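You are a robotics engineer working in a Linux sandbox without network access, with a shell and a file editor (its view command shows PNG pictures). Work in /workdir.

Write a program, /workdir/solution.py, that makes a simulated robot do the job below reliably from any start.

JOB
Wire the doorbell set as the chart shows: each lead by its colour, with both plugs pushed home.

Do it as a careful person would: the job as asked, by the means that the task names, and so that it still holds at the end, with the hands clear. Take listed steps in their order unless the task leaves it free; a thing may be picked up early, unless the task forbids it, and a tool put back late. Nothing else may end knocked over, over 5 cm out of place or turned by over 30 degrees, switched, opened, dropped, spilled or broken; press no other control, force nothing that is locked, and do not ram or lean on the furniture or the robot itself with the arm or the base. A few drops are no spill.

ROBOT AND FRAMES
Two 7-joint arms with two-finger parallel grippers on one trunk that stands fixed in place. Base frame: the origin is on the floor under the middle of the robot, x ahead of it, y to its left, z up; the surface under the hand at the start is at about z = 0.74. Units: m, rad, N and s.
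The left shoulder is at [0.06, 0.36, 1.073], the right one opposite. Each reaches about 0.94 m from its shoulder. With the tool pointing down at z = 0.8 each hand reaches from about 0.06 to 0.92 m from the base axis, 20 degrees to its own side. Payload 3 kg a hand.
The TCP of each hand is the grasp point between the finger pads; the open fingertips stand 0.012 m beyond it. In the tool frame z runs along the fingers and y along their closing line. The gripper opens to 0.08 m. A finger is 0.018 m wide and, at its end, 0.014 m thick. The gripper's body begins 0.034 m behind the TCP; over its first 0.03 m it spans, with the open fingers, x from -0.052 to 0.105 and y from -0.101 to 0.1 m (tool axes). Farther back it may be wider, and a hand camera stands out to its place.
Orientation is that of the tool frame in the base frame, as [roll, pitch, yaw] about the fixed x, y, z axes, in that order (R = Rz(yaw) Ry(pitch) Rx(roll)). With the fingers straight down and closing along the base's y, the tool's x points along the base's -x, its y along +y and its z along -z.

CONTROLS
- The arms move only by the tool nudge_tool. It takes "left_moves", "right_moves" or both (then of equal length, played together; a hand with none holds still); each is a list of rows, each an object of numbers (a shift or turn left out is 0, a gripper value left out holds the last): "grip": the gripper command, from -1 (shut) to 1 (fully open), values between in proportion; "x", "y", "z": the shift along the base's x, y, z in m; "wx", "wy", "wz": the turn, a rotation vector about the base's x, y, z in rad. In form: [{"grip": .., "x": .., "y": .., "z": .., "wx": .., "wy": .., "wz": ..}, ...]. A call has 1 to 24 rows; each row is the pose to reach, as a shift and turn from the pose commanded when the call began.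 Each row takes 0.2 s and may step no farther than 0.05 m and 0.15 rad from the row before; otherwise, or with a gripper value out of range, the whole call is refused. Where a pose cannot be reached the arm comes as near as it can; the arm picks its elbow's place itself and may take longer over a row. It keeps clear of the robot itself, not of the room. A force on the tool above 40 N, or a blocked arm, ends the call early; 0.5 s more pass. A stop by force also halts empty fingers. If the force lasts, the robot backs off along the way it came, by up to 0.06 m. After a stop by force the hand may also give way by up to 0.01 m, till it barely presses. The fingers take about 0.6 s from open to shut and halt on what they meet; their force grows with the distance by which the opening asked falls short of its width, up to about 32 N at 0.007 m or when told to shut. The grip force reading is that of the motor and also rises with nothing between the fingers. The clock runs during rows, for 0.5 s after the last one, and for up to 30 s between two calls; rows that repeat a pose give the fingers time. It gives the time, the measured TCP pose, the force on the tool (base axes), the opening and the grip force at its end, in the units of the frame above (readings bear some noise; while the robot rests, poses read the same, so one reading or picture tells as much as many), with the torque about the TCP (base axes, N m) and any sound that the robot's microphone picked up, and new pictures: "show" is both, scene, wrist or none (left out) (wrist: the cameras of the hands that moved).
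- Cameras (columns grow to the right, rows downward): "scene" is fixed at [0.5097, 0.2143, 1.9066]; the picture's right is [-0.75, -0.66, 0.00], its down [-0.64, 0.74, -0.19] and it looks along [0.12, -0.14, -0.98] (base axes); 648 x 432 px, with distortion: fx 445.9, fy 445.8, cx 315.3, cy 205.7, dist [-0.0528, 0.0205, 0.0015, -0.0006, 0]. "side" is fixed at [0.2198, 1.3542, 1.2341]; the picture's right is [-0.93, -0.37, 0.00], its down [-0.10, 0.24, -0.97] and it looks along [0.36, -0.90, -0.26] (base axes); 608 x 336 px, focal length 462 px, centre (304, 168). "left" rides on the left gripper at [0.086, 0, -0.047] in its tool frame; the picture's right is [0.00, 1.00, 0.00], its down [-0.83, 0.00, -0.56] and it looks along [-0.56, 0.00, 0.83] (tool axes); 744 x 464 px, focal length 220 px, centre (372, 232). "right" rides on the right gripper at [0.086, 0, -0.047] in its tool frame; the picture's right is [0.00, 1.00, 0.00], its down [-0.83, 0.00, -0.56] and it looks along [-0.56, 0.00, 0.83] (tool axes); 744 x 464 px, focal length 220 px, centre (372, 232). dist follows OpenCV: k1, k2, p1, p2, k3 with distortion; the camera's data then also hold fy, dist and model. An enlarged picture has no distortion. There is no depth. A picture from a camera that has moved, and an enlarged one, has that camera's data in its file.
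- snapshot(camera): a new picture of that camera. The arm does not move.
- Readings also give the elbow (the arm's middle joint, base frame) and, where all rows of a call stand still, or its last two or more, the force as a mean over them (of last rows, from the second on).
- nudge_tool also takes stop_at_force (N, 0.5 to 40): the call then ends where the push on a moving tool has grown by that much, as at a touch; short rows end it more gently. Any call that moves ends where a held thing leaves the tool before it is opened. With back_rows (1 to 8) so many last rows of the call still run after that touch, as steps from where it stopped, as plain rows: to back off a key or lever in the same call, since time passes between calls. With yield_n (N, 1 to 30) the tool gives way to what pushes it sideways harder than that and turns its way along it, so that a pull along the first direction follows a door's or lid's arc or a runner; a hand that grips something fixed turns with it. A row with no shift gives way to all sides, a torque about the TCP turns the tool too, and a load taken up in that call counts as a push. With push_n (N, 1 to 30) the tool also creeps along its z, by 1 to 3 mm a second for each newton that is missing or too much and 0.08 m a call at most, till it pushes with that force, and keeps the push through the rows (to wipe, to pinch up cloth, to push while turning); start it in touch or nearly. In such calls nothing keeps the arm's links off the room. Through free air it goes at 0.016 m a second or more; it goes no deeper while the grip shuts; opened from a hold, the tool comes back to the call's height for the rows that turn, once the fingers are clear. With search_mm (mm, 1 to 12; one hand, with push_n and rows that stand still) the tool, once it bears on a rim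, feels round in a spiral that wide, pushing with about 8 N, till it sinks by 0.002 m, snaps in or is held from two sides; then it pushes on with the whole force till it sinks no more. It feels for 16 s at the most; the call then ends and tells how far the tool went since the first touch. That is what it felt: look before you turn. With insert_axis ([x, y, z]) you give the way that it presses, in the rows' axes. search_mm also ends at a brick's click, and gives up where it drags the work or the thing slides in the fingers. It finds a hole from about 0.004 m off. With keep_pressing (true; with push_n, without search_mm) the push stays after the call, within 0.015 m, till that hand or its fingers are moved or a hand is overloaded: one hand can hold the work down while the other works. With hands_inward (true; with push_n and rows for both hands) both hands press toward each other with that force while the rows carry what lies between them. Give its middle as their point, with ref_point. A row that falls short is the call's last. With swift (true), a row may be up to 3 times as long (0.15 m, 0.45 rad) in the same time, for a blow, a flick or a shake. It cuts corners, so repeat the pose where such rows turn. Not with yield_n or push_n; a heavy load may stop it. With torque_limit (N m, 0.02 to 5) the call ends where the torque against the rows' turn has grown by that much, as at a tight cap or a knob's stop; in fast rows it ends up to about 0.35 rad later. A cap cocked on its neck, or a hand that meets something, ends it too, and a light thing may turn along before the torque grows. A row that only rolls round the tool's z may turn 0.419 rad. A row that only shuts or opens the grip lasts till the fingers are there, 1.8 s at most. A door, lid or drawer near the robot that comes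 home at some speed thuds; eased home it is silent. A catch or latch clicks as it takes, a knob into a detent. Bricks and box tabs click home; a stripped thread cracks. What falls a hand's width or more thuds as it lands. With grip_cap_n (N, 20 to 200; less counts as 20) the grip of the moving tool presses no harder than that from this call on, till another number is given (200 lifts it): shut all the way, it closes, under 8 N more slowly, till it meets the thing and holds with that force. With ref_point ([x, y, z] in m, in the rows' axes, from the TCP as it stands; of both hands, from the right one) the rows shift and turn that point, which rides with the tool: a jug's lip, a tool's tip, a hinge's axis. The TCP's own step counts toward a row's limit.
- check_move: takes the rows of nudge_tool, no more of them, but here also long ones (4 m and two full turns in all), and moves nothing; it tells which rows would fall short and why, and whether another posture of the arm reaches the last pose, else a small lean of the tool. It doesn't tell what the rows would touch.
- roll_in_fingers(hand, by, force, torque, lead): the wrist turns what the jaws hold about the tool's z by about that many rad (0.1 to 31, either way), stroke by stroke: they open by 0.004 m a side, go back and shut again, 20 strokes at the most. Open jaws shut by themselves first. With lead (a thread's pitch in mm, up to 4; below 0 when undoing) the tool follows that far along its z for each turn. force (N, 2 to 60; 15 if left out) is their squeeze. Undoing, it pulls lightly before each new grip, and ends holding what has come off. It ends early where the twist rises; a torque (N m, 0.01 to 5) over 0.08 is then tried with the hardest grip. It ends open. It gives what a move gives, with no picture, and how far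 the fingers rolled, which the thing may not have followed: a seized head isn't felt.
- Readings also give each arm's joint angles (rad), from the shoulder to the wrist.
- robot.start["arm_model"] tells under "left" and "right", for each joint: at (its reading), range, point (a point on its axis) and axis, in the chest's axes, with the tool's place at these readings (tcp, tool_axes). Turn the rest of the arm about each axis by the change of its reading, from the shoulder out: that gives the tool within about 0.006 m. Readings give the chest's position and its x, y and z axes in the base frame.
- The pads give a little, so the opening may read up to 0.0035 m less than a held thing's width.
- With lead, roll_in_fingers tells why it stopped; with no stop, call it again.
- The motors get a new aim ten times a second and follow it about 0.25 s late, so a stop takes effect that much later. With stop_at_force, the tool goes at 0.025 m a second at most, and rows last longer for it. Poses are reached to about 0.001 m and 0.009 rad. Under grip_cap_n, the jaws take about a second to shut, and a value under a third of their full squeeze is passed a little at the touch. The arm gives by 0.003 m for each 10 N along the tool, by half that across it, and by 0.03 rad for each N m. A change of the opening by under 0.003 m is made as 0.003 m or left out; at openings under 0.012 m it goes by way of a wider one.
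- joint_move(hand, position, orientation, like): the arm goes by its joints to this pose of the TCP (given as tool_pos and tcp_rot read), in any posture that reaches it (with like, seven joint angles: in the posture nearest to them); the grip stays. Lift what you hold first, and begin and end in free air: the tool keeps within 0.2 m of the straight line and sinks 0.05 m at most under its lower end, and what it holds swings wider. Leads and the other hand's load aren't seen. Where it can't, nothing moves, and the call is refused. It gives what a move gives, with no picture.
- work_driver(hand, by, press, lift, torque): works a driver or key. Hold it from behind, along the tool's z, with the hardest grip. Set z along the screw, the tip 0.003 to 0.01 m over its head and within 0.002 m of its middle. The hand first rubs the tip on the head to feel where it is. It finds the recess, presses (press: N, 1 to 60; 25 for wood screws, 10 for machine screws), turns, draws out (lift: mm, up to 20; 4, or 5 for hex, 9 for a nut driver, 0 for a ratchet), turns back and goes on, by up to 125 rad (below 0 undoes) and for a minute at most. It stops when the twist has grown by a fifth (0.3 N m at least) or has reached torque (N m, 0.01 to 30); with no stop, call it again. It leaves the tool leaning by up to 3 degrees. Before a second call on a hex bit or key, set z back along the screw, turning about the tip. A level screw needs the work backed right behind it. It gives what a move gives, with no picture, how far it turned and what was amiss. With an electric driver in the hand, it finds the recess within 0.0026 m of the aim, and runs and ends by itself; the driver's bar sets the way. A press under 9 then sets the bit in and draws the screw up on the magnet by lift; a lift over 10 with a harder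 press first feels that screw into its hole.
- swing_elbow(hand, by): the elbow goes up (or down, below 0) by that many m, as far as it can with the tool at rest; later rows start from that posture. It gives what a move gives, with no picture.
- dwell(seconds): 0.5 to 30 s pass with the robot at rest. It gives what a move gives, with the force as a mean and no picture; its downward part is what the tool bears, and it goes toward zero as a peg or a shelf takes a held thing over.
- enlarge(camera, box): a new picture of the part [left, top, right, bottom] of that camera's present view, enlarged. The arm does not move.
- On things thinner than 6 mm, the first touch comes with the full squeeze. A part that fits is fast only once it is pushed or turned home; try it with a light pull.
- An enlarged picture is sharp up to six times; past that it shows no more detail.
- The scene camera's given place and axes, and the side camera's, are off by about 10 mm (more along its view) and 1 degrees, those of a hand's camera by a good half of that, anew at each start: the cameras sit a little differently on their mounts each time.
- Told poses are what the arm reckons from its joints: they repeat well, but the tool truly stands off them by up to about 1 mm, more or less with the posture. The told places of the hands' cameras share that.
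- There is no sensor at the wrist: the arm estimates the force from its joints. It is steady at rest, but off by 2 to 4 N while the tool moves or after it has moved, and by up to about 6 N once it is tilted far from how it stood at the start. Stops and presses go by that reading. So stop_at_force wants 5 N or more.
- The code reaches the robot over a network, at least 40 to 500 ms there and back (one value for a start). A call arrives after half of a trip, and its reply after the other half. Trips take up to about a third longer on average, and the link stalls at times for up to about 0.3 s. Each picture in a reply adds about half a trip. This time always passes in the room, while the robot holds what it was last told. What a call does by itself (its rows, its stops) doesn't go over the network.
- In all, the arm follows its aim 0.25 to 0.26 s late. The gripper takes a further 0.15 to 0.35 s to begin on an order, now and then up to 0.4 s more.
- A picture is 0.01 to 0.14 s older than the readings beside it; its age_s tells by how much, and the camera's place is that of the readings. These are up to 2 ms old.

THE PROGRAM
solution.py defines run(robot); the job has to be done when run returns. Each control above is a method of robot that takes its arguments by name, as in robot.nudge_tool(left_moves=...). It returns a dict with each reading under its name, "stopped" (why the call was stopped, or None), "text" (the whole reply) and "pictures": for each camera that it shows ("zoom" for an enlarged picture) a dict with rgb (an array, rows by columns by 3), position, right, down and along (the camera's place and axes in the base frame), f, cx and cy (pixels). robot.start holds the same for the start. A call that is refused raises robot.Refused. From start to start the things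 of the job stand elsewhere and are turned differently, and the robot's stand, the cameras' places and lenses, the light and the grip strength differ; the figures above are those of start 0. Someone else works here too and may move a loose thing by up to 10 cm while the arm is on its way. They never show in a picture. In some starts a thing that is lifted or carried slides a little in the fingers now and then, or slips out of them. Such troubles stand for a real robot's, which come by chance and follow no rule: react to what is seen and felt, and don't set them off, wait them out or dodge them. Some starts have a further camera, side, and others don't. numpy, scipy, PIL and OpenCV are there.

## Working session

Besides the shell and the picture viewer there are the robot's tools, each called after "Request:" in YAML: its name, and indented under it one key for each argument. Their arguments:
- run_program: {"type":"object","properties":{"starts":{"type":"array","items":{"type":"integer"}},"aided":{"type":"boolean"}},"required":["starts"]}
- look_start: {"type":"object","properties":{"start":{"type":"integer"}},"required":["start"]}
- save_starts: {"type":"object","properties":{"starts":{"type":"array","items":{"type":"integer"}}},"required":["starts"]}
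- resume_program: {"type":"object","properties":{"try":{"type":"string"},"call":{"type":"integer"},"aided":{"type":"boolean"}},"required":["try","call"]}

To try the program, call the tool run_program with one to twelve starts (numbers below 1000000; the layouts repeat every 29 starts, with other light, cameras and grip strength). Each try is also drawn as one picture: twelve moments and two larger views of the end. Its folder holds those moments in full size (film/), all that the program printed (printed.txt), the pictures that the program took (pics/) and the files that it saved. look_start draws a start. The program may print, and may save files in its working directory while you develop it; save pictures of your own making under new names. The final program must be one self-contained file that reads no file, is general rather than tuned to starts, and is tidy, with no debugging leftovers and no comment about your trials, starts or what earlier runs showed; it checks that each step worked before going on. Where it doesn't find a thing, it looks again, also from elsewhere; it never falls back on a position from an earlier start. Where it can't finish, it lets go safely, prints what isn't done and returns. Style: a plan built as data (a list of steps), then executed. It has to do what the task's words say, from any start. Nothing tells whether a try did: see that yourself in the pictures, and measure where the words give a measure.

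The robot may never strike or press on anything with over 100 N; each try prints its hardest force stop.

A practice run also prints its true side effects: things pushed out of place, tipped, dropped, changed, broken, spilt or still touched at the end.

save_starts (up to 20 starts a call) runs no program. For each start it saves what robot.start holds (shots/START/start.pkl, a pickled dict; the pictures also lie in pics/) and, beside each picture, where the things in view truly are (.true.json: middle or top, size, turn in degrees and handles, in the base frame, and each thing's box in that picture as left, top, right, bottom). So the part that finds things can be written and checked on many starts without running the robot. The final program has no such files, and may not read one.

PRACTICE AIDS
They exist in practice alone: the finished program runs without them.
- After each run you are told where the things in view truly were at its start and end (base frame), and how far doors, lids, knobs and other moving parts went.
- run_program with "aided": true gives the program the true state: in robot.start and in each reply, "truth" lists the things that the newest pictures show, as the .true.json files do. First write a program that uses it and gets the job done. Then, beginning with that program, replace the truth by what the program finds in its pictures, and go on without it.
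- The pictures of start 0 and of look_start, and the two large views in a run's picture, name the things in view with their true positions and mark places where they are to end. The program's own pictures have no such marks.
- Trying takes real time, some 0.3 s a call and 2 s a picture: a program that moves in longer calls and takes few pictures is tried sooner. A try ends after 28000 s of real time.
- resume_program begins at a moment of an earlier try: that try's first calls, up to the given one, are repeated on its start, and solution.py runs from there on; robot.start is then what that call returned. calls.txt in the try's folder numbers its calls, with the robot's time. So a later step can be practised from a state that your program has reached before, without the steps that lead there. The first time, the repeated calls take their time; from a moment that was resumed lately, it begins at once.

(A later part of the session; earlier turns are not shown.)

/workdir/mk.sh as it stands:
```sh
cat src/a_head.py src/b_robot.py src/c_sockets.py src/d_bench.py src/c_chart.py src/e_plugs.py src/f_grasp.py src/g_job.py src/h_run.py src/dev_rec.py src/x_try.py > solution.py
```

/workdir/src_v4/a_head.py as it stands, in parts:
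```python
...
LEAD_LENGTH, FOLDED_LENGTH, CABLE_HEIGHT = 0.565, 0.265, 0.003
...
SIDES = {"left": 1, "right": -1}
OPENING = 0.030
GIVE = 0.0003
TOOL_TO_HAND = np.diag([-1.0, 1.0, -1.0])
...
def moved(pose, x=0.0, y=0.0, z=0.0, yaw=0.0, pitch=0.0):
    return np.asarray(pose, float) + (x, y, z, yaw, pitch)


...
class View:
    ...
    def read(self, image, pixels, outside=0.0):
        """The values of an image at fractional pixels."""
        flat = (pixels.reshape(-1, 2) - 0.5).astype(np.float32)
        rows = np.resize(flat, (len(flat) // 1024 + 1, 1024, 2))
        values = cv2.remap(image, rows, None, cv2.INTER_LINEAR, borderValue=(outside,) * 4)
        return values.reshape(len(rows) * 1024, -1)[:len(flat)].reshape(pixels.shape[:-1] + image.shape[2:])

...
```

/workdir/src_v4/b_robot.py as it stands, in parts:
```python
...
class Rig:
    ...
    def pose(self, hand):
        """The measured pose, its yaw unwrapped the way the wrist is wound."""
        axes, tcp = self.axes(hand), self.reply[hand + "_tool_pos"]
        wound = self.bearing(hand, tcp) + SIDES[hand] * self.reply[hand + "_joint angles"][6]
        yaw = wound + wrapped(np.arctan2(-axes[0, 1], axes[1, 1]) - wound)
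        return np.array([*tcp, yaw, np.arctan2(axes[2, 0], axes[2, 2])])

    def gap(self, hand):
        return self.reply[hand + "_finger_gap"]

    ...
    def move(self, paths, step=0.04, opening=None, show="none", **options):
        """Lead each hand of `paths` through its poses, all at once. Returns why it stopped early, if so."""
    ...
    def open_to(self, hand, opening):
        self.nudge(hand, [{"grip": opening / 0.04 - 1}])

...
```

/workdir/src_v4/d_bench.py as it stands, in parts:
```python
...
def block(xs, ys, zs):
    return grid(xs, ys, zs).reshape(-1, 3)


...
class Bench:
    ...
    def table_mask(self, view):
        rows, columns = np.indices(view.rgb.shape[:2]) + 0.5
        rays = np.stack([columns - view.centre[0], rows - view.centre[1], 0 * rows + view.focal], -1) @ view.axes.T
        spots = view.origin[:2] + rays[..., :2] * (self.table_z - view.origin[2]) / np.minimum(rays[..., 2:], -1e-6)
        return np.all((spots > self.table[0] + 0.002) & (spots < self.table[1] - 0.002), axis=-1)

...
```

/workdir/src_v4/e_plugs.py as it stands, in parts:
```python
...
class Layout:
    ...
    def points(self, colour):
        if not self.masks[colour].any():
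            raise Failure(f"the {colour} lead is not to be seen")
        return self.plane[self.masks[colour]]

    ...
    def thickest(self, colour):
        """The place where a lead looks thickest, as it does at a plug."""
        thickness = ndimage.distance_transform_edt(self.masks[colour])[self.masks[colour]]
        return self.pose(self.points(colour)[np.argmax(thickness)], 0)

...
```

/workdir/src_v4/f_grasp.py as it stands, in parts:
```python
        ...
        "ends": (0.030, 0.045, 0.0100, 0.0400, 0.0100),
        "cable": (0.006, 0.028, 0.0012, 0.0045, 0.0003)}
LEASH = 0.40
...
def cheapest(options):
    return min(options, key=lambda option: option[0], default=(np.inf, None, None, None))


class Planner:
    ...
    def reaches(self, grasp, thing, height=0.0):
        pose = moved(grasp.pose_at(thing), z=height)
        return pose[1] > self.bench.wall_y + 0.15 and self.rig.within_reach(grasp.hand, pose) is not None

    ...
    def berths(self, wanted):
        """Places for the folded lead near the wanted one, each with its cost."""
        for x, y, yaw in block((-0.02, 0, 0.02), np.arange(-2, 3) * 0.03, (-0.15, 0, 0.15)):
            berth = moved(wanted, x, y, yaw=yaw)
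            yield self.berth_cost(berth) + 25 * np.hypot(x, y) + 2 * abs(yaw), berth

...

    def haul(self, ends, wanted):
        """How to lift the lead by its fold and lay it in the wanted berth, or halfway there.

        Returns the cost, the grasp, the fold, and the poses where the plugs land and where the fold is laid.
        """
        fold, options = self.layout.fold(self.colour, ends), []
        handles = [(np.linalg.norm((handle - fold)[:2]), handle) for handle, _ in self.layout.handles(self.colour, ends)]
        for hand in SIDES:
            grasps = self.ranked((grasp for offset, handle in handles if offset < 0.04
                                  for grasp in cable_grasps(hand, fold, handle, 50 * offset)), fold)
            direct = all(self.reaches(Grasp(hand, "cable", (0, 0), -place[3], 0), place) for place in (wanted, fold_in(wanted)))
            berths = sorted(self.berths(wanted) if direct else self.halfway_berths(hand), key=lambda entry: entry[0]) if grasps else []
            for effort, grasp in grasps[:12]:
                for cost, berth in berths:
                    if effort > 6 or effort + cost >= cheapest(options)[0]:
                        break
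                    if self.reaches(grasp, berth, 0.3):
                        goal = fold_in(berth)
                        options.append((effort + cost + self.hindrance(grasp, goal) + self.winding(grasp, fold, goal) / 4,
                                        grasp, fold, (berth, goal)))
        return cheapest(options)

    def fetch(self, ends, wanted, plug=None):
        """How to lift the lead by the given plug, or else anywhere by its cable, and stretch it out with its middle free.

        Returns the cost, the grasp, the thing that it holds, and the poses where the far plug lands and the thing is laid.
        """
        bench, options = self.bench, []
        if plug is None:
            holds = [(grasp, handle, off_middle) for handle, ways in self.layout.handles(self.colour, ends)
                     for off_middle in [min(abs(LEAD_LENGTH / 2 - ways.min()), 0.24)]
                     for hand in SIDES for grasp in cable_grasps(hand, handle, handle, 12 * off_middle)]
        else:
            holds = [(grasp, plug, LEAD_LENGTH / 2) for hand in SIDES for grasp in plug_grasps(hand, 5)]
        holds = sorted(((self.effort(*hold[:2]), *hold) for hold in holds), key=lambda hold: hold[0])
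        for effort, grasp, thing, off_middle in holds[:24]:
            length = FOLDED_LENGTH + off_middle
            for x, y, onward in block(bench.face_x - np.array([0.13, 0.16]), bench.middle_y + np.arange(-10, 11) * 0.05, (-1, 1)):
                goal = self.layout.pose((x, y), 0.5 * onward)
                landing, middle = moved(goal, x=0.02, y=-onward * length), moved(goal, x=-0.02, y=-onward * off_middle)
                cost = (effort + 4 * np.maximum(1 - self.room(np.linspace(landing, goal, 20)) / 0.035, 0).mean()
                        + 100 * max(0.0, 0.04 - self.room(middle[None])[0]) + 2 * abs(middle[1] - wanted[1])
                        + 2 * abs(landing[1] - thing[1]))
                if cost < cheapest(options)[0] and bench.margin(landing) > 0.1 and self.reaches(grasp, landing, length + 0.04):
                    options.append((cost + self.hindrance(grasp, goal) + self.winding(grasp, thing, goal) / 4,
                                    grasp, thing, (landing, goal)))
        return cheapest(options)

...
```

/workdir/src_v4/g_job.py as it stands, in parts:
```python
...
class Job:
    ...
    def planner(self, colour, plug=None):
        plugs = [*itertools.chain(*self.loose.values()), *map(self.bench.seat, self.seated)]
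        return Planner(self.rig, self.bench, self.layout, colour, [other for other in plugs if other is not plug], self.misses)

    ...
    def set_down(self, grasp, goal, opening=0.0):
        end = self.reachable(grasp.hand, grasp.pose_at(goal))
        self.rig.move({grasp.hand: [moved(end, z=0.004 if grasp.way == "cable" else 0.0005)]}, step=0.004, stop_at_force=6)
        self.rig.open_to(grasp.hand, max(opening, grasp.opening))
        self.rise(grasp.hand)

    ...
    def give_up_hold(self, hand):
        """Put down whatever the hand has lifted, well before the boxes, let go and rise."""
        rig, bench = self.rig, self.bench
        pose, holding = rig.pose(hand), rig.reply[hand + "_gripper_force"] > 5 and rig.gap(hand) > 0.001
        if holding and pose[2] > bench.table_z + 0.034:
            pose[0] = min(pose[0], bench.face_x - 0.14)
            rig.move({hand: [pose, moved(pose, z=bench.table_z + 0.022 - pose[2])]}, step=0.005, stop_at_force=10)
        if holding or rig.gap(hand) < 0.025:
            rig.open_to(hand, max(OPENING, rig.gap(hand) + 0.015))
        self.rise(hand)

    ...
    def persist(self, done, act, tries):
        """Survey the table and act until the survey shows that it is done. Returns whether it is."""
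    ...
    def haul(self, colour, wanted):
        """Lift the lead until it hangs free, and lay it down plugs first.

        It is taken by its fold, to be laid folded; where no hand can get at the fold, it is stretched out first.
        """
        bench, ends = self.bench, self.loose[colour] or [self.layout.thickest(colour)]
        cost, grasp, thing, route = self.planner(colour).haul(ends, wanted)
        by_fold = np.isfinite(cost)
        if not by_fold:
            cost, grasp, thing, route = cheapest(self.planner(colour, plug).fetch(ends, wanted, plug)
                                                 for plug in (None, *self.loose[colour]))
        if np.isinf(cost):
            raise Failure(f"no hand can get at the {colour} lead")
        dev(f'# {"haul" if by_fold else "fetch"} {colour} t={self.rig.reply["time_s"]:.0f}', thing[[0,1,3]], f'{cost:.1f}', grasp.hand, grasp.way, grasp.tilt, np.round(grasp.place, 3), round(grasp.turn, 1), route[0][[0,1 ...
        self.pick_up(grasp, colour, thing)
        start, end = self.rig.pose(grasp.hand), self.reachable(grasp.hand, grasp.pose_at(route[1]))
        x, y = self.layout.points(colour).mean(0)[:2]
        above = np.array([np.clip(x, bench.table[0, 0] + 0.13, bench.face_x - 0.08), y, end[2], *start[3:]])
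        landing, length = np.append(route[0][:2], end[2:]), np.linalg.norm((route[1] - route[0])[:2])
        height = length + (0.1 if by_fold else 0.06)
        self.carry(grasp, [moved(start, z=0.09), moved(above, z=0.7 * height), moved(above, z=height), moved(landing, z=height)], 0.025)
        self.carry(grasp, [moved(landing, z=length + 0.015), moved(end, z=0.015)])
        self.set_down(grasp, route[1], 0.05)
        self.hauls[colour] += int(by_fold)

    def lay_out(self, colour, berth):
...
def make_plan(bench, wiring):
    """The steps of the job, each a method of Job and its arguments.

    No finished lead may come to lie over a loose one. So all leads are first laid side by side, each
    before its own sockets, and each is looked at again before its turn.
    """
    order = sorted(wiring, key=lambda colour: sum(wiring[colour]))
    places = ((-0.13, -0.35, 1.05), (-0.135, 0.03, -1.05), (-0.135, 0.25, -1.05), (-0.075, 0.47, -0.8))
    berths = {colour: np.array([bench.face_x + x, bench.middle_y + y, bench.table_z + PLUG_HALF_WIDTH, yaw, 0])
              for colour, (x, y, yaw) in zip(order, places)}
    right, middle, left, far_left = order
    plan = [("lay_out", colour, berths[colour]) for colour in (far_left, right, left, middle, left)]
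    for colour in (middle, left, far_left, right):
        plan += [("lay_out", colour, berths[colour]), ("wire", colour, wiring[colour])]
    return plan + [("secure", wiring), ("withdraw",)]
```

```bash
cd /workdir && cut -c1-220 runs/013_start51/dev.txt | sed -n 1,200p | grep -nE '# |FAIL|pop|search|push|close|down|shut' | sed -n 1,140p
```

```text
9:[17] # haul green t=41 [ 0.573 -0.348  1.694] 8.4 right cable 0.0 [0.001 0.002] -4.8 [ 0.623 -0.047 -1.2  ] [0.527 0.2  ]
11:[26] down True -0.0002 [-1.2, 0.1, 0.9]
12:[27] shut 0.0008 0.0027 42.3 [-1.3, 0.2, 0.4]
16:[38] # haul green t=98 [ 0.53   0.203 -1.175] 1.3 left cable 0.0 [0.001 0.005] 1.3 [ 0.722  0.39  -0.8  ] [0.538 0.58 ]
18:[46] down True 0.0 [-0.1, 0.2, 0.5]
19:[47] shut 0.0012 0.0025 42.1 [-0.1, 0.2, -0.4]
24:[56] # haul red t=144 [ 0.648 -0.401  1.395] 0.2 right cable 0.0 [0.001 0.005] 1.4 [ 0.647 -0.43   1.05 ] [ 0.516 -0.66 ]
26:[65] down True -0.0003 [-1.4, 0.4, -0.2]
27:[66] shut 0.0011 0.0027 41.9 [-0.9, -0.1, -0.8]
34:[78] # haul white t=197 [ 0.687  0.347 -2.013] 0.5 left cable 0.0 [0.002 0.006] 1.1 [ 0.642  0.17  -1.05 ] [0.511 0.4  ]
36:[86] down True 0.0001 [0.6, -1.1, 0.7]
37:[87] shut 0.0013 0.003 41.9 [0.2, -0.7, 0.9]
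42:[96] # haul blue t=241 [ 0.746  0.29  -1.622] 1.8 left cable 0.35 [ 0.    -0.001] 1.6 [ 0.642 -0.05  -1.05 ] [0.511 0.18 ]
44:[104] down True 0.0002 [-0.9, -0.4, 2.4]
45:[105] shut 0.0012 0.0018 41.6 [-1.3, -0.7, 1.4]
54:[114] # blue 5 t=284 [ 0.65  -0.057 -1.115] 0.9 right sides [-0.005  0.   ] 0 0.25 None
55:[119] close [ 0.65  -0.056  0.747 -1.087 -0.034] [0.92, 0.92]
56:[121] down False -0.0005 [-1.7, -2.1, -0.2]
57:[122] shut -0.0004 0.0138 42.3 [-1.6, -2.0, -0.3]
59:[125] push True ['heard: snap'] [  0.4   0.3  -0.7  -1.2 -12. ] [-4.4, -2.0, 0.0]
61:[130] # blue 1 t=324 [ 0.605 -0.069 -0.994] 2.6 right sides [-0.005  0.   ] 0 0.33 None
62:[135] close [ 0.606 -0.07   0.747 -0.97  -0.015] [0.92, 0.92]
63:[137] down False -0.0001 [0.7, -1.1, -0.4]
64:[138] shut -0.0001 0.0138 42.0 [0.7, -1.2, -0.4]
66:[142] push True [] [ -4.7  -0.   -2.8  -1.5 -10. ] [-3.8, -1.6, 1.6]
67:[143] search [] [ -3.181  -1.113   0.051   1.117 -10.471] [-6.8, -2.5, -1.1] None
68:[143] FAIL the plug did not snap in
69:[149] # blue 1 t=387 [ 0.646 -0.304 -0.877] -3.9 right sides [-0.005  0.   ] 0 0.33 None
70:[154] close [ 0.647 -0.305  0.747 -0.852 -0.015] [0.92, 0.92]
71:[156] down False 0.0005 [-1.5, -0.1, 0.6]
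72:[157] shut 0.0005 0.0138 42.0 [-1.5, -0.1, 0.7]
74:[160] push True ['heard: snap'] [  0.8  -0.1  -0.1   2.1 -14. ] [-2.6, 0.2, -1.6]
79:[164] # white 6 t=422 [ 0.695  0.198 -0.936] 1.8 left sides [-0.009  0.   ] 0 0.33 None
80:[167] FAIL the white plug lies otherwise than it seemed
81:[169] # white 6 t=435 [ 0.694  0.198 -0.939] 4.7 left ends [0 0] 1.6 0.15 [ 0.627  0.07  -1.339]
82:[174] close [ 0.694  0.198  0.749 -0.954  0.006] [0.85, 0.88]
83:[176] down False 0.0004 [-0.6, -0.7, 3.9]
84:[177] shut 0.0012 0.0288 42.1 [-2.9, -1.7, 6.4]
86:[184] # white 6 t=470 [ 0.627  0.071 -1.376] -3.0 left sides [-0.005  0.   ] 0 0.33 None
87:[189] close [ 0.626  0.07   0.748 -1.355 -0.053] [0.89, 0.91]
88:[191] down False -0.0003 [-0.8, -0.2, 2.1]
89:[192] shut -0.0005 0.014 41.9 [-0.7, -0.2, 2.0]
91:[196] push False ['heard: snap'] [ 1.9 -0.2 -1.1  0.5 -7. ] [-22.4, 2.0, 4.8]
93:[200] # white 2 t=505 [ 0.634  0.15  -0.428] 3.7 right sides [-0.005  0.   ] 0 0.25 None
94:[205] close [ 0.635  0.149  0.747 -0.424 -0.024] [0.88, 0.91]
95:[207] down False 0.0002 [-1.6, -3.1, -1.1]
96:[208] shut 0.0002 0.0138 42.2 [-1.6, -3.1, -1.0]
98:[212] push True ['heard: snap'] [  1.5   0.3  -0.2  -1.7 -12. ] [-3.4, -1.0, 0.1]
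103:[217] # green 7 t=546 [ 0.777  0.455 -0.492] 1.8 left sides [-0.005  0.   ] 0 0.33 None
104:[222] close [ 0.778  0.453  0.748 -0.538 -0.045] [0.93, 0.92]
105:[224] down False 0.0003 [-1.3, -1.0, 1.3]
106:[225] shut 0.0003 0.0138 41.8 [-1.3, -1.0, 1.2]
108:[228] push True ['heard: snap'] [  0.7  -0.   -0.2  -0.5 -12. ] [-2.7, 0.1, 0.6]
110:[232] # green 4 t=579 [0.73  0.346 0.466] 8.9 left sides [-0.008  0.   ] 0 0.35 [ 0.667  0.17  -0.734]
111:[237] close [ 0.73   0.346  0.747  0.432 -0.038] [0.93, 0.92]
112:[239] down False -0.0005 [-1.4, 0.1, 1.4]
113:[240] shut -0.0004 0.0138 42.0 [-1.6, 0.0, 0.8]
115:[246] # green 4 t=609 [ 0.672  0.171 -1.334] -1.6 left sides [-0.005  0.   ] 0 0.25 None
116:[251] close [ 0.673  0.17   0.748 -1.306 -0.062] [0.92, 0.92]
117:[253] down False -0.0002 [-0.7, -0.6, 2.0]
118:[254] shut -0.0002 0.014 41.6 [-0.6, -0.5, 2.0]
120:[258] push True ['heard: snap'] [  1.5  -0.7  -0.4   3.2 -11. ] [-3.5, 0.0, 0.9]
124:[263] # haul red t=646 [ 0.513 -0.663  0.966] 1.9 right cable 0.0 [0.    0.001] 1.5 [ 0.647 -0.43   1.05 ] [ 0.516 -0.66 ]
127:[273] down True -0.0004 [-3.1, -1.3, 0.6]
128:[274] shut 0.0006 0.0025 41.7 [-3.4, -1.9, 0.4]
132:[284] # haul red t=695 [ 0.512 -0.664  1.037] 1.2 right cable 0.0 [ 0. -0.] -1.7 [ 0.667 -0.4    1.05 ] [ 0.536 -0.63 ]
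134:[292] down True -0.0003 [-2.0, 0.5, 1.2]
135:[293] shut 0.0008 0.0025 41.8 [-1.9, 0.4, 1.1]
140:[302] # red 0 t=737 [ 0.7   -0.435  1.076] 5.5 right cable [-0.044  0.001] -0.0 0.0 [ 0.607 -0.28   1.476]
142:[310] down True -0.0005 [-1.1, -0.1, -0.5]
143:[311] shut 0.0007 0.0022 42.0 [-1.4, -0.2, -0.9]
145:[317] # red 0 t=772 [ 0.603 -0.284  1.593] -2.4 right sides [-0.005  0.   ] 0 0.33 None
146:[322] close [ 0.603 -0.283  0.747  1.574 -0.085] [0.91, 0.93]
147:[324] down False -0.0008 [-1.8, -2.2, 0.1]
148:[325] shut -0.0009 0.014 41.6 [-1.8, -2.3, 0.1]
150:[329] push True [] [-3.9 -0.7 -0.1  5.1 -5. ] [-3.0, -2.9, -1.6]
151:[330] search [] [ -3.681  -0.353   0.651  14.139 -66.996] [-6.1, 5.5, -10.7] None
152:[330] FAIL the plug did not snap in
153:[335] # red 0 t=829 [ 0.617 -0.361  0.918] 1.7 right cable [-0.053  0.001] 0.1 0.0 [ 0.647 -0.38   0.918]
155:[343] down True -0.0002 [-1.5, 1.3, -0.9]
156:[344] shut 0.0007 0.002 42.4 [-1.6, 1.8, -1.4]
158:[350] # red 0 t=862 [ 0.644 -0.374  0.997] 1.5 right cable [-0.045  0.002] -0.0 0.0 [ 0.627 -0.33   0.997]
160:[358] down True -0.0005 [0.3, 1.2, 1.4]
161:[359] shut 0.0009 0.0025 42.0 [-0.2, 1.0, 0.2]
163:[365] # red 0 t=895 [ 0.629 -0.329  0.971] -2.9 right sides [-0.005  0.   ] 0 0.33 None
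164:[370] close [ 0.63  -0.327  0.746  0.96  -0.007] [0.92, 0.92]
165:[372] down False -0.0009 [-2.7, -2.1, 0.1]
166:[373] shut -0.0006 0.014 42.5 [-2.8, -2.0, 0.3]
168:[376] push True ['heard: snap'] [  1.   -0.2  -1.4  -0.5 -16. ] [-5.6, -1.5, 0.6]
170:[380] # red 3 t=932 [ 0.527 -0.548 -2.802] 11.7 right cable [-0.093  0.032] 3.5 0.0 [ 0.627 -0.305 -4.002]
172:[388] down True -0.0004 [-2.0, -1.3, -0.6]
173:[389] shut 0.0005 0.0027 42.5 [-2.0, -1.7, -1.0]
175:[396] FAIL no hand can get at the red plug
176:[398] # red 3 t=977 [ 0.639 -0.428 -1.054] 6.9 right cable [-0.043 -0.001] -0.1 0.0 [ 0.647 -0.53  -1.054]
178:[405] down False -0.0003 [-1.3, 0.2, -0.2]
179:[406] shut -0.0007 0.0 32.0 [-1.2, 0.5, -0.1]
180:[406] FAIL the lead is not squarely between the fingers
181:[410] # red 3 t=1002 [ 0.593 -0.471 -2.127] 3.3 right sides [0 0] 3.1 0.2 [ 0.667 -0.53  -1.327]
182:[415] close [ 0.593 -0.471  0.747 -2.101  0.036] [0.86, 0.87]
183:[417] down False -0.0002 [-1.6, -1.5, 0.6]
184:[418] shut -0.0002 0.0152 42.0 [-1.6, -1.6, 0.7]
186:[424] # red 3 t=1035 [ 0.666 -0.529 -0.386] 0.4 right sides [-0.005  0.   ] 0 0.25 None
187:[429] close [ 0.666 -0.529  0.747 -0.369 -0.027] [0.92, 0.92]
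188:[431] down False -0.0002 [-1.4, -1.4, -0.6]
189:[432] shut -0.0002 0.014 41.5 [-1.0, -1.5, -0.9]
191:[436] push True ['heard: snap'] [ 0.2  0.3 -0.9 -1.2 -9. ] [-2.7, -1.2, 0.4]
194:[441] # press 0 t=1074 right
195:[445] down False 0.0006 [-2.9, -1.1, -0.7]
196:[446] shut 0.0005 0.0138 42.7 [-3.2, -1.0, -0.7]
197:[447] push True [] [  0.4  -0.3   0.2   3.1 -14. ] [-2.9, -1.9, -0.8]
199:[449] # press 1 t=1090 right
200:[452] down False -0.0008 [-3.5, -1.5, -0.5]
```

```bash
cd /workdir && cat t30.py; cat t37.py; cat t29.py; ls runs | tail -15
```

```text
"""t30.py NNN regex [starts]: before/after crops of the acts whose dev line matches"""
from sv import *
import glob,re
ims=[];labs=[]
for d in sorted(glob.glob(f'runs/{sys.argv[1]}_*'),key=lambda s:int(s.split('start')[1])):
    if len(sys.argv)>3 and d.split('start')[1] not in sys.argv[3].split(','): continue
    log=load_run(d); sv=surveys(d); L=open(d+'/dev.txt').read().splitlines()
    for l in L:
        if '# ' in l and re.search(sys.argv[2],l):
            c=int(l[1:l.index(']')]); bef=[p for p in sv if p[1]<=c][-1]; aft=[p for p in sv if p[1]>c]
            if not aft: continue
            aft=aft[0]; rig,S,out=views_at(d,[*bef,*aft]); X=S[:,0].mean();Y=S[:,1].mean()
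            held=[(r[h+'_tool_pos'],r[h+'_tcp_rot']) for n,k,r in log[c:aft[0]] if n=='nudge_tool' for h in SIDES if r[h+'_finger_gap']>0.001 and r[h+'_gripper_force']>5]
            nums=[float(x) for x in re.findall(r'-?\d+\.\d*',l[l.index('[',2):])[:2]]
            yc=np.mean([nums[1]]+[p[0][1] for p in held[-1:]]); res=0.002; pair=[]
            for p in (bef,aft):
                vs=out[p[0]]+out[p[1]]; P=grid(np.arange(X+0.05,X-0.33,-res),np.arange(yc+0.38,yc-0.38,-res),0.745)
                a=np.array([v.sample(v.rgb,P) for v in vs]); dist=np.array([np.abs(P[...,1]-v.origin[1]) for v in vs])
                im=np.take_along_axis(a,np.argmin(dist,0)[None,...,None],0)[0].astype('u1').copy()
                px=lambda q:(int((yc+0.38-q[1])/res),int((X+0.05-q[0])/res))
                if held:
                    if p==bef: cv2.arrowedLine(im,px(held[0][0]),px(held[-1][0]),(255,0,255),1)
                    else: cv2.circle(im,px(held[-1][0]),4,(255,0,255),1)
                pair.append(im[:190,:380])
            ims.append(np.hstack([pair[0],np.zeros((190,3,3),'u1'),pair[1],np.full((190,8,3),255,'u1')])); labs.append(f'{d.split("start")[1]}:{c}')
print(len(ims)); save('view/a.png',mont(ims[:20],2,labs[:20]))
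if len(ims)>20: save('view/b.png',mont(ims[20:40],2,labs[20:40]))
"""t37.py run_start calls... : raw zoom/wide pictures of these calls"""
from sv import *
d='runs/'+sys.argv[1].replace('_','_start'); calls=list(map(int,sys.argv[2:]))
rig,S,out=views_at(d,calls)
ims=[];labs=[]
for c in calls:
    for v in out.get(c,[]): ims.append(cv2.resize(v.rgb.astype('u1'),None,fx=0.6,fy=0.6,interpolation=cv2.INTER_AREA)); labs.append(c)
save('view/b.png',mont(ims,4,labs))
"""t29.py run_start:call ... : offline plan of haul/drag for all leads at a survey"""
from sv import *
import glob,time
np.set_printoptions(precision=3, suppress=True, linewidth=200)
G=src('a_head','b_robot','c_sockets','d_bench','e_plugs','f_grasp','g_job'); G['dev']=print; globals().update(G)
wiring={'blue':(5,1),'green':(4,7),'red':(3,0),'white':(2,6)}
def job_at(d,call=0):
    a,b=[p for p in surveys(d) if p[1]>=call][0]; a0,b0=surveys(d)[0]
    rig,S,out=views_at(d,[a,b,a0,b0]); rig.__class__=Rig; vs=out[a]+out[b]
    for v in vs+out[a0]+out[b0]: v.__class__=View
    B=Bench(S); J=Job(rig,B); B.measure_table(out[a0]+out[b0]); J.layout=Layout(B,[B.paint(v) for v in vs]); J.loose={k:J.loose_in(vs,k) for k in COLOURS}
    return J,B,S,vs
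if __name__=='__main__':
  ims=[]
  for arg in sys.argv[1:]:
    d,*c=arg.split(':'); d='runs/'+d.replace('_','_start')
    J,B,S,vs=job_at(d,int(c[0]) if c else 0)
    im=top(vs,S).copy(); px=lambda p:(int((B.middle_y+0.72-p[1])/0.0018),int((B.face_x+0.1-p[0])/0.0018))
    for name,col,b in make_plan(B,wiring)[:4]:
        t=time.time(); ends=J.loose[col] or [J.layout.thickest(col)]
        f=J.layout.fold(col,ends); cv2.arrowedLine(im,px(f),px(placed(f,(0.05,0,0))),(0,0,0),1)
        cost,g,h,go=J.planner(col).haul(ends,b); kind='haul'
        if g is None:
            cost,g,h,go=cheapest(J.planner(col,p).fetch(ends,b,p) for p in (None,*J.loose[col])); kind='FETCH'
            if g is None: print('  ',col,'none'); continue
            cv2.arrowedLine(im,px(go[0]),px(go[1]),(255,0,255),2,tipLength=0.04); kind+='%.2f'%np.linalg.norm((go[0]-go[1])[:2])
        p=g.pose_at(h); cv2.line(im,px(placed(p,(0,0.02,-0.01))),px(placed(p,(0,-0.02,-0.01))),(255,0,255),2)
        print(arg,col,kind,round(cost,1),g.hand,g.way,g.tilt,round(time.time()-t,1),end=' | ')
    print(); ims.append(im)
  save('view/a.png',mont(ims,2,sys.argv[1:]))
012_start5
012_start7
012_start8
013_start29
013_start30
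013_start31
013_start32
013_start42
013_start46
013_start49
013_start50
013_start51
013_start52
013_start55
013_start57
```

```bash
cd /workdir && python - <<'EOF'
import re
def sub(path, old, new):
    s=open(path).read()
    assert s.count(old)==1,(path,old,s.count(old))
    open(path,'w').write(s.replace(old,new))
sub('src/d_bench.py',"(spots > self.table[0] + 0.002) & (spots < self.table[1] - 0.002)","(spots > self.table[0] + 0.008) & (spots < self.table[1] - 0.008)")
sub('src/f_grasp.py','"cable": (0.006, 0.028, 0.0012, 0.0045, 0.0003)}','"cable": (0.006, 0.028, EMPTY_GAP, 0.0045, 0.0003)}')
sub('src/a_head.py','OPENING = 0.030\n','OPENING, WIDE_OPENING, EMPTY_GAP = 0.030, 0.050, 0.0006\n')
# hoist point
sub('src/f_grasp.py','''    def haul(self, ends, wanted):
''','''    def hoisting_place(self):
        """The place over which the lead can be lifted with the least dragging."""
        x, y = self.layout.points(self.colour).mean(0)[:2]
        return np.clip(x, self.bench.table[0, 0] + 0.13, self.bench.face_x - 0.08), y

    def haul(self, ends, wanted):
''')
sub('src/f_grasp.py','''            length = FOLDED_LENGTH + off_middle
            for x, y, onward in block(bench.face_x - np.array([0.13, 0.16]), bench.middle_y + np.arange(-10, 11) * 0.05, (-1, 1)):
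                goal = self.layout.pose((x, y), 0.5 * onward)
                landing, middle = moved(goal, x=0.02, y=-onward * length), moved(goal, x=-0.02, y=-onward * off_middle)
                cost = (effort + 4 * np.maximum(1 - self.room(np.linspace(landing, goal, 20)) / 0.035, 0).mean()
                        + 100 * max(0.0, 0.04 - self.room(middle[None])[0]) + 2 * abs(middle[1] - wanted[1])
                        + 2 * abs(landing[1] - thing[1]))
''','''            length = FOLDED_LENGTH + off_middle
            effort += 5 * (not self.reaches(grasp, self.layout.pose(self.hoisting_place(), thing[3]), length + 0.04))
            for back, y, onward in block((0.11, 0.135, 0.16), bench.middle_y + np.arange(-10, 11) * 0.05, (-1, 1)):
                goal = self.layout.pose((bench.face_x - back, y), 0.5 * onward)
                landing, middle = moved(goal, x=0.01, y=-onward * length), moved(goal, x=-0.08, y=-onward * off_middle)
                cost = (effort + 4 * np.maximum(1 - self.room(np.linspace(landing, goal, 20)) / 0.035, 0).mean()
                        + 100 * max(0.0, 0.04 - self.room(middle[None])[0]) + 2 * abs(middle[1] - wanted[1])
                        + 2 * abs(landing[1] - thing[1]) + 40 * (back - 0.11))
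''')
sub('src/g_job.py','''        cost, grasp, thing, route = self.planner(colour).haul(ends, wanted)
        by_fold = np.isfinite(cost)
        if not by_fold:
            cost, grasp, thing, route = cheapest(self.planner(colour, plug).fetch(ends, wanted, plug)
                                                 for plug in (None, *self.loose[colour]))
        if np.isinf(cost):
''','''        option, by_fold = self.planner(colour).haul(ends, wanted), True
        if np.isinf(option[0]) or len(self.misses) % 4 >= 2:
            other = cheapest(self.planner(colour, plug).fetch(ends, wanted, plug) for plug in (None, *self.loose[colour]))
            option, by_fold = (other, False) if np.isfinite(other[0]) else (option, True)
        cost, grasp, thing, route = option
        if np.isinf(cost):
''')
sub('src/g_job.py','''        bench, ends = self.bench, self.loose[colour] or [self.layout.thickest(colour)]
''','''        ends = self.loose[colour] or [self.layout.thickest(colour)]
''')
sub('src/g_job.py','''        x, y = self.layout.points(colour).mean(0)[:2]
        above = np.array([np.clip(x, bench.table[0, 0] + 0.13, bench.face_x - 0.08), y, end[2], *start[3:]])
''','''        above = np.array([*self.planner(colour).hoisting_place(), end[2], *start[3:]])
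''')
sub('src/g_job.py','''        self.set_down(grasp, route[1], 0.05)
        self.hauls[colour] += int(by_fold)
''','''        self.set_down(grasp, route[1], WIDE_OPENING)
        self.hauls[colour] += int(by_fold)
        self.misses = []

    def draw_in(self, colour, berth):
        """Bring a lead away from the table's front edge, where another one might sweep it off."""
        return self.persist(lambda: self.hauls[colour] or self.layout.points(colour)[:, 0].min() > self.bench.table[0, 0] + 0.016,
                            lambda: self.haul(colour, berth), 5)
''')
sub('src/g_job.py','''        pose, holding = rig.pose(hand), rig.reply[hand + "_gripper_force"] > 5 and rig.gap(hand) > 0.001
        if holding and pose[2] > bench.table_z + 0.034:
            pose[0] = min(pose[0], bench.face_x - 0.14)
            rig.move({hand: [pose, moved(pose, z=bench.table_z + 0.022 - pose[2])]}, step=0.005, stop_at_force=10)
        if holding or rig.gap(hand) < 0.025:
''','''        pose, holding = rig.pose(hand), rig.reply[hand + "_gripper_force"] > 5 and rig.gap(hand) > EMPTY_GAP
        height = pose[2] - bench.table_z
        if holding and height > 0.034:
            pose[0] = min(pose[0], bench.face_x - 0.14)
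            along = np.copysign(np.clip(height - 0.12, 0, 0.25), rig.shoulder[hand][1] - pose[1])
            rig.move({hand: [pose, moved(pose, y=along, z=0.022 - height)]}, step=0.005, stop_at_force=10)
            rig.open_to(hand, WIDE_OPENING)
        elif holding or rig.gap(hand) < 0.025:
''')
sub('src/g_job.py','''    plan = [("lay_out", colour, berths[colour]) for colour in (far_left, right, left, middle, left)]
''','''    plan = [("draw_in", colour, berths[colour]) for colour in (far_left, right, left, middle)]
    plan += [("lay_out", colour, berths[colour]) for colour in (far_left, right, left, middle, left)]
''')
EOF
sh mk.sh && sed -i 's/make_plan(B,wiring)\[:4\]/make_plan(B,wiring)[4:8]/' t29.py && python t29.py 013_52 013_57 013_55 013_46 013_42 013_32
```

```text
013_52 green haul 6.3 right cable 0.0 0.3 | 013_52 red haul 1.8 right cable 0.35 0.1 | 013_52 white FETCH0.40 2.0 left cable 0.0 1.5 | 013_52 blue haul 3.3 left cable 0.35 0.1 | 
013_57 green haul 9.6 right cable 0.0 1.1 | 013_57 red haul 1.7 right cable 0.35 0.2 | 013_57 white haul 3.5 left cable 0.0 0.7 | 013_57 blue haul 1.6 left cable 0.0 0.5 | 
013_55 green haul 7.0 right cable 0.0 0.7 | 013_55 red haul 0.0 right cable 0.0 0.4 | 013_55 white FETCH0.42 4.7 left cable 0.2 2.9 | 013_55 blue haul 1.9 left cable 0.0 0.5 | 
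013_46 green FETCH0.46 6.5 right cable 0.0 2.5 | 013_46 red haul 0.2 right cable 0.0 0.2 | 013_46 white haul 3.3 left cable 0.0 0.4 | 013_46 blue haul 4.5 left cable 0.0 0.2 | 
013_42 green FETCH0.39 4.2 right cable 0.0 2.1 | 013_42 red haul 1.8 right cable 0.35 0.1 | 013_42 white haul 2.4 left cable 0.0 0.3 | 013_42 blue haul 3.5 left cable 0.0 0.2 | 
013_32 green FETCH0.37 4.2 right cable 0.0 3.3 | 013_32 red haul 0.6 right cable 0.0 0.4 | 013_32 white haul 2.2 left cable 0.0 0.9 | 013_32 blue haul 3.4 left cable 0.2 0.2 | 
```

View /workdir/view/a.png

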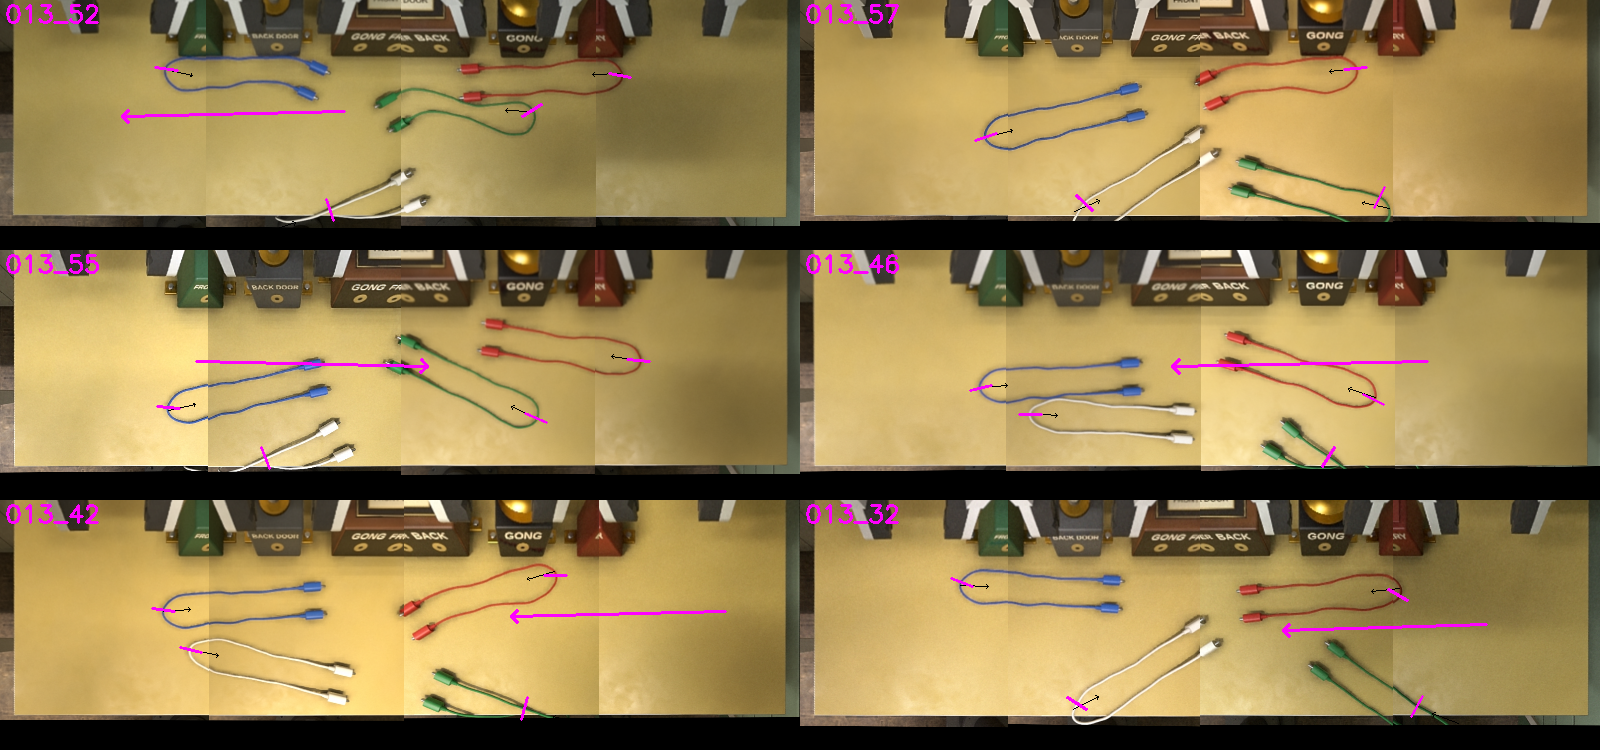

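```bash
cd /workdir && python - <<'EOF'
def sub(path, old, new):
    s=open(path).read()
    assert s.count(old)==1,(path,old,s.count(old))
    open(path,'w').write(s.replace(old,new))
sub('src/g_job.py','''        """Bring a lead away from the table's front edge, where another one might sweep it off."""
        return self.persist(lambda: self.hauls[colour] or self.layout.points(colour)[:, 0].min() > self.bench.table[0, 0] + 0.016,
                            lambda: self.haul(colour, berth), 5)
''','''        """Haul a lead at once if it lies at the table's front edge, where another one might sweep it off."""
        safe = self.persist(lambda: self.layout.points(colour)[:, 0].min() > self.bench.table[0, 0] + 0.016, None, 0)
        return safe or self.persist(lambda: self.hauls[colour] > 0, lambda: self.haul(colour, berth), 5)
''')
EOF
sh mk.sh && python -c "import ast;ast.parse(open('solution.py').read())" && rm -rf src_v5 && cp -r src src_v5
```

```text
(no output)
```

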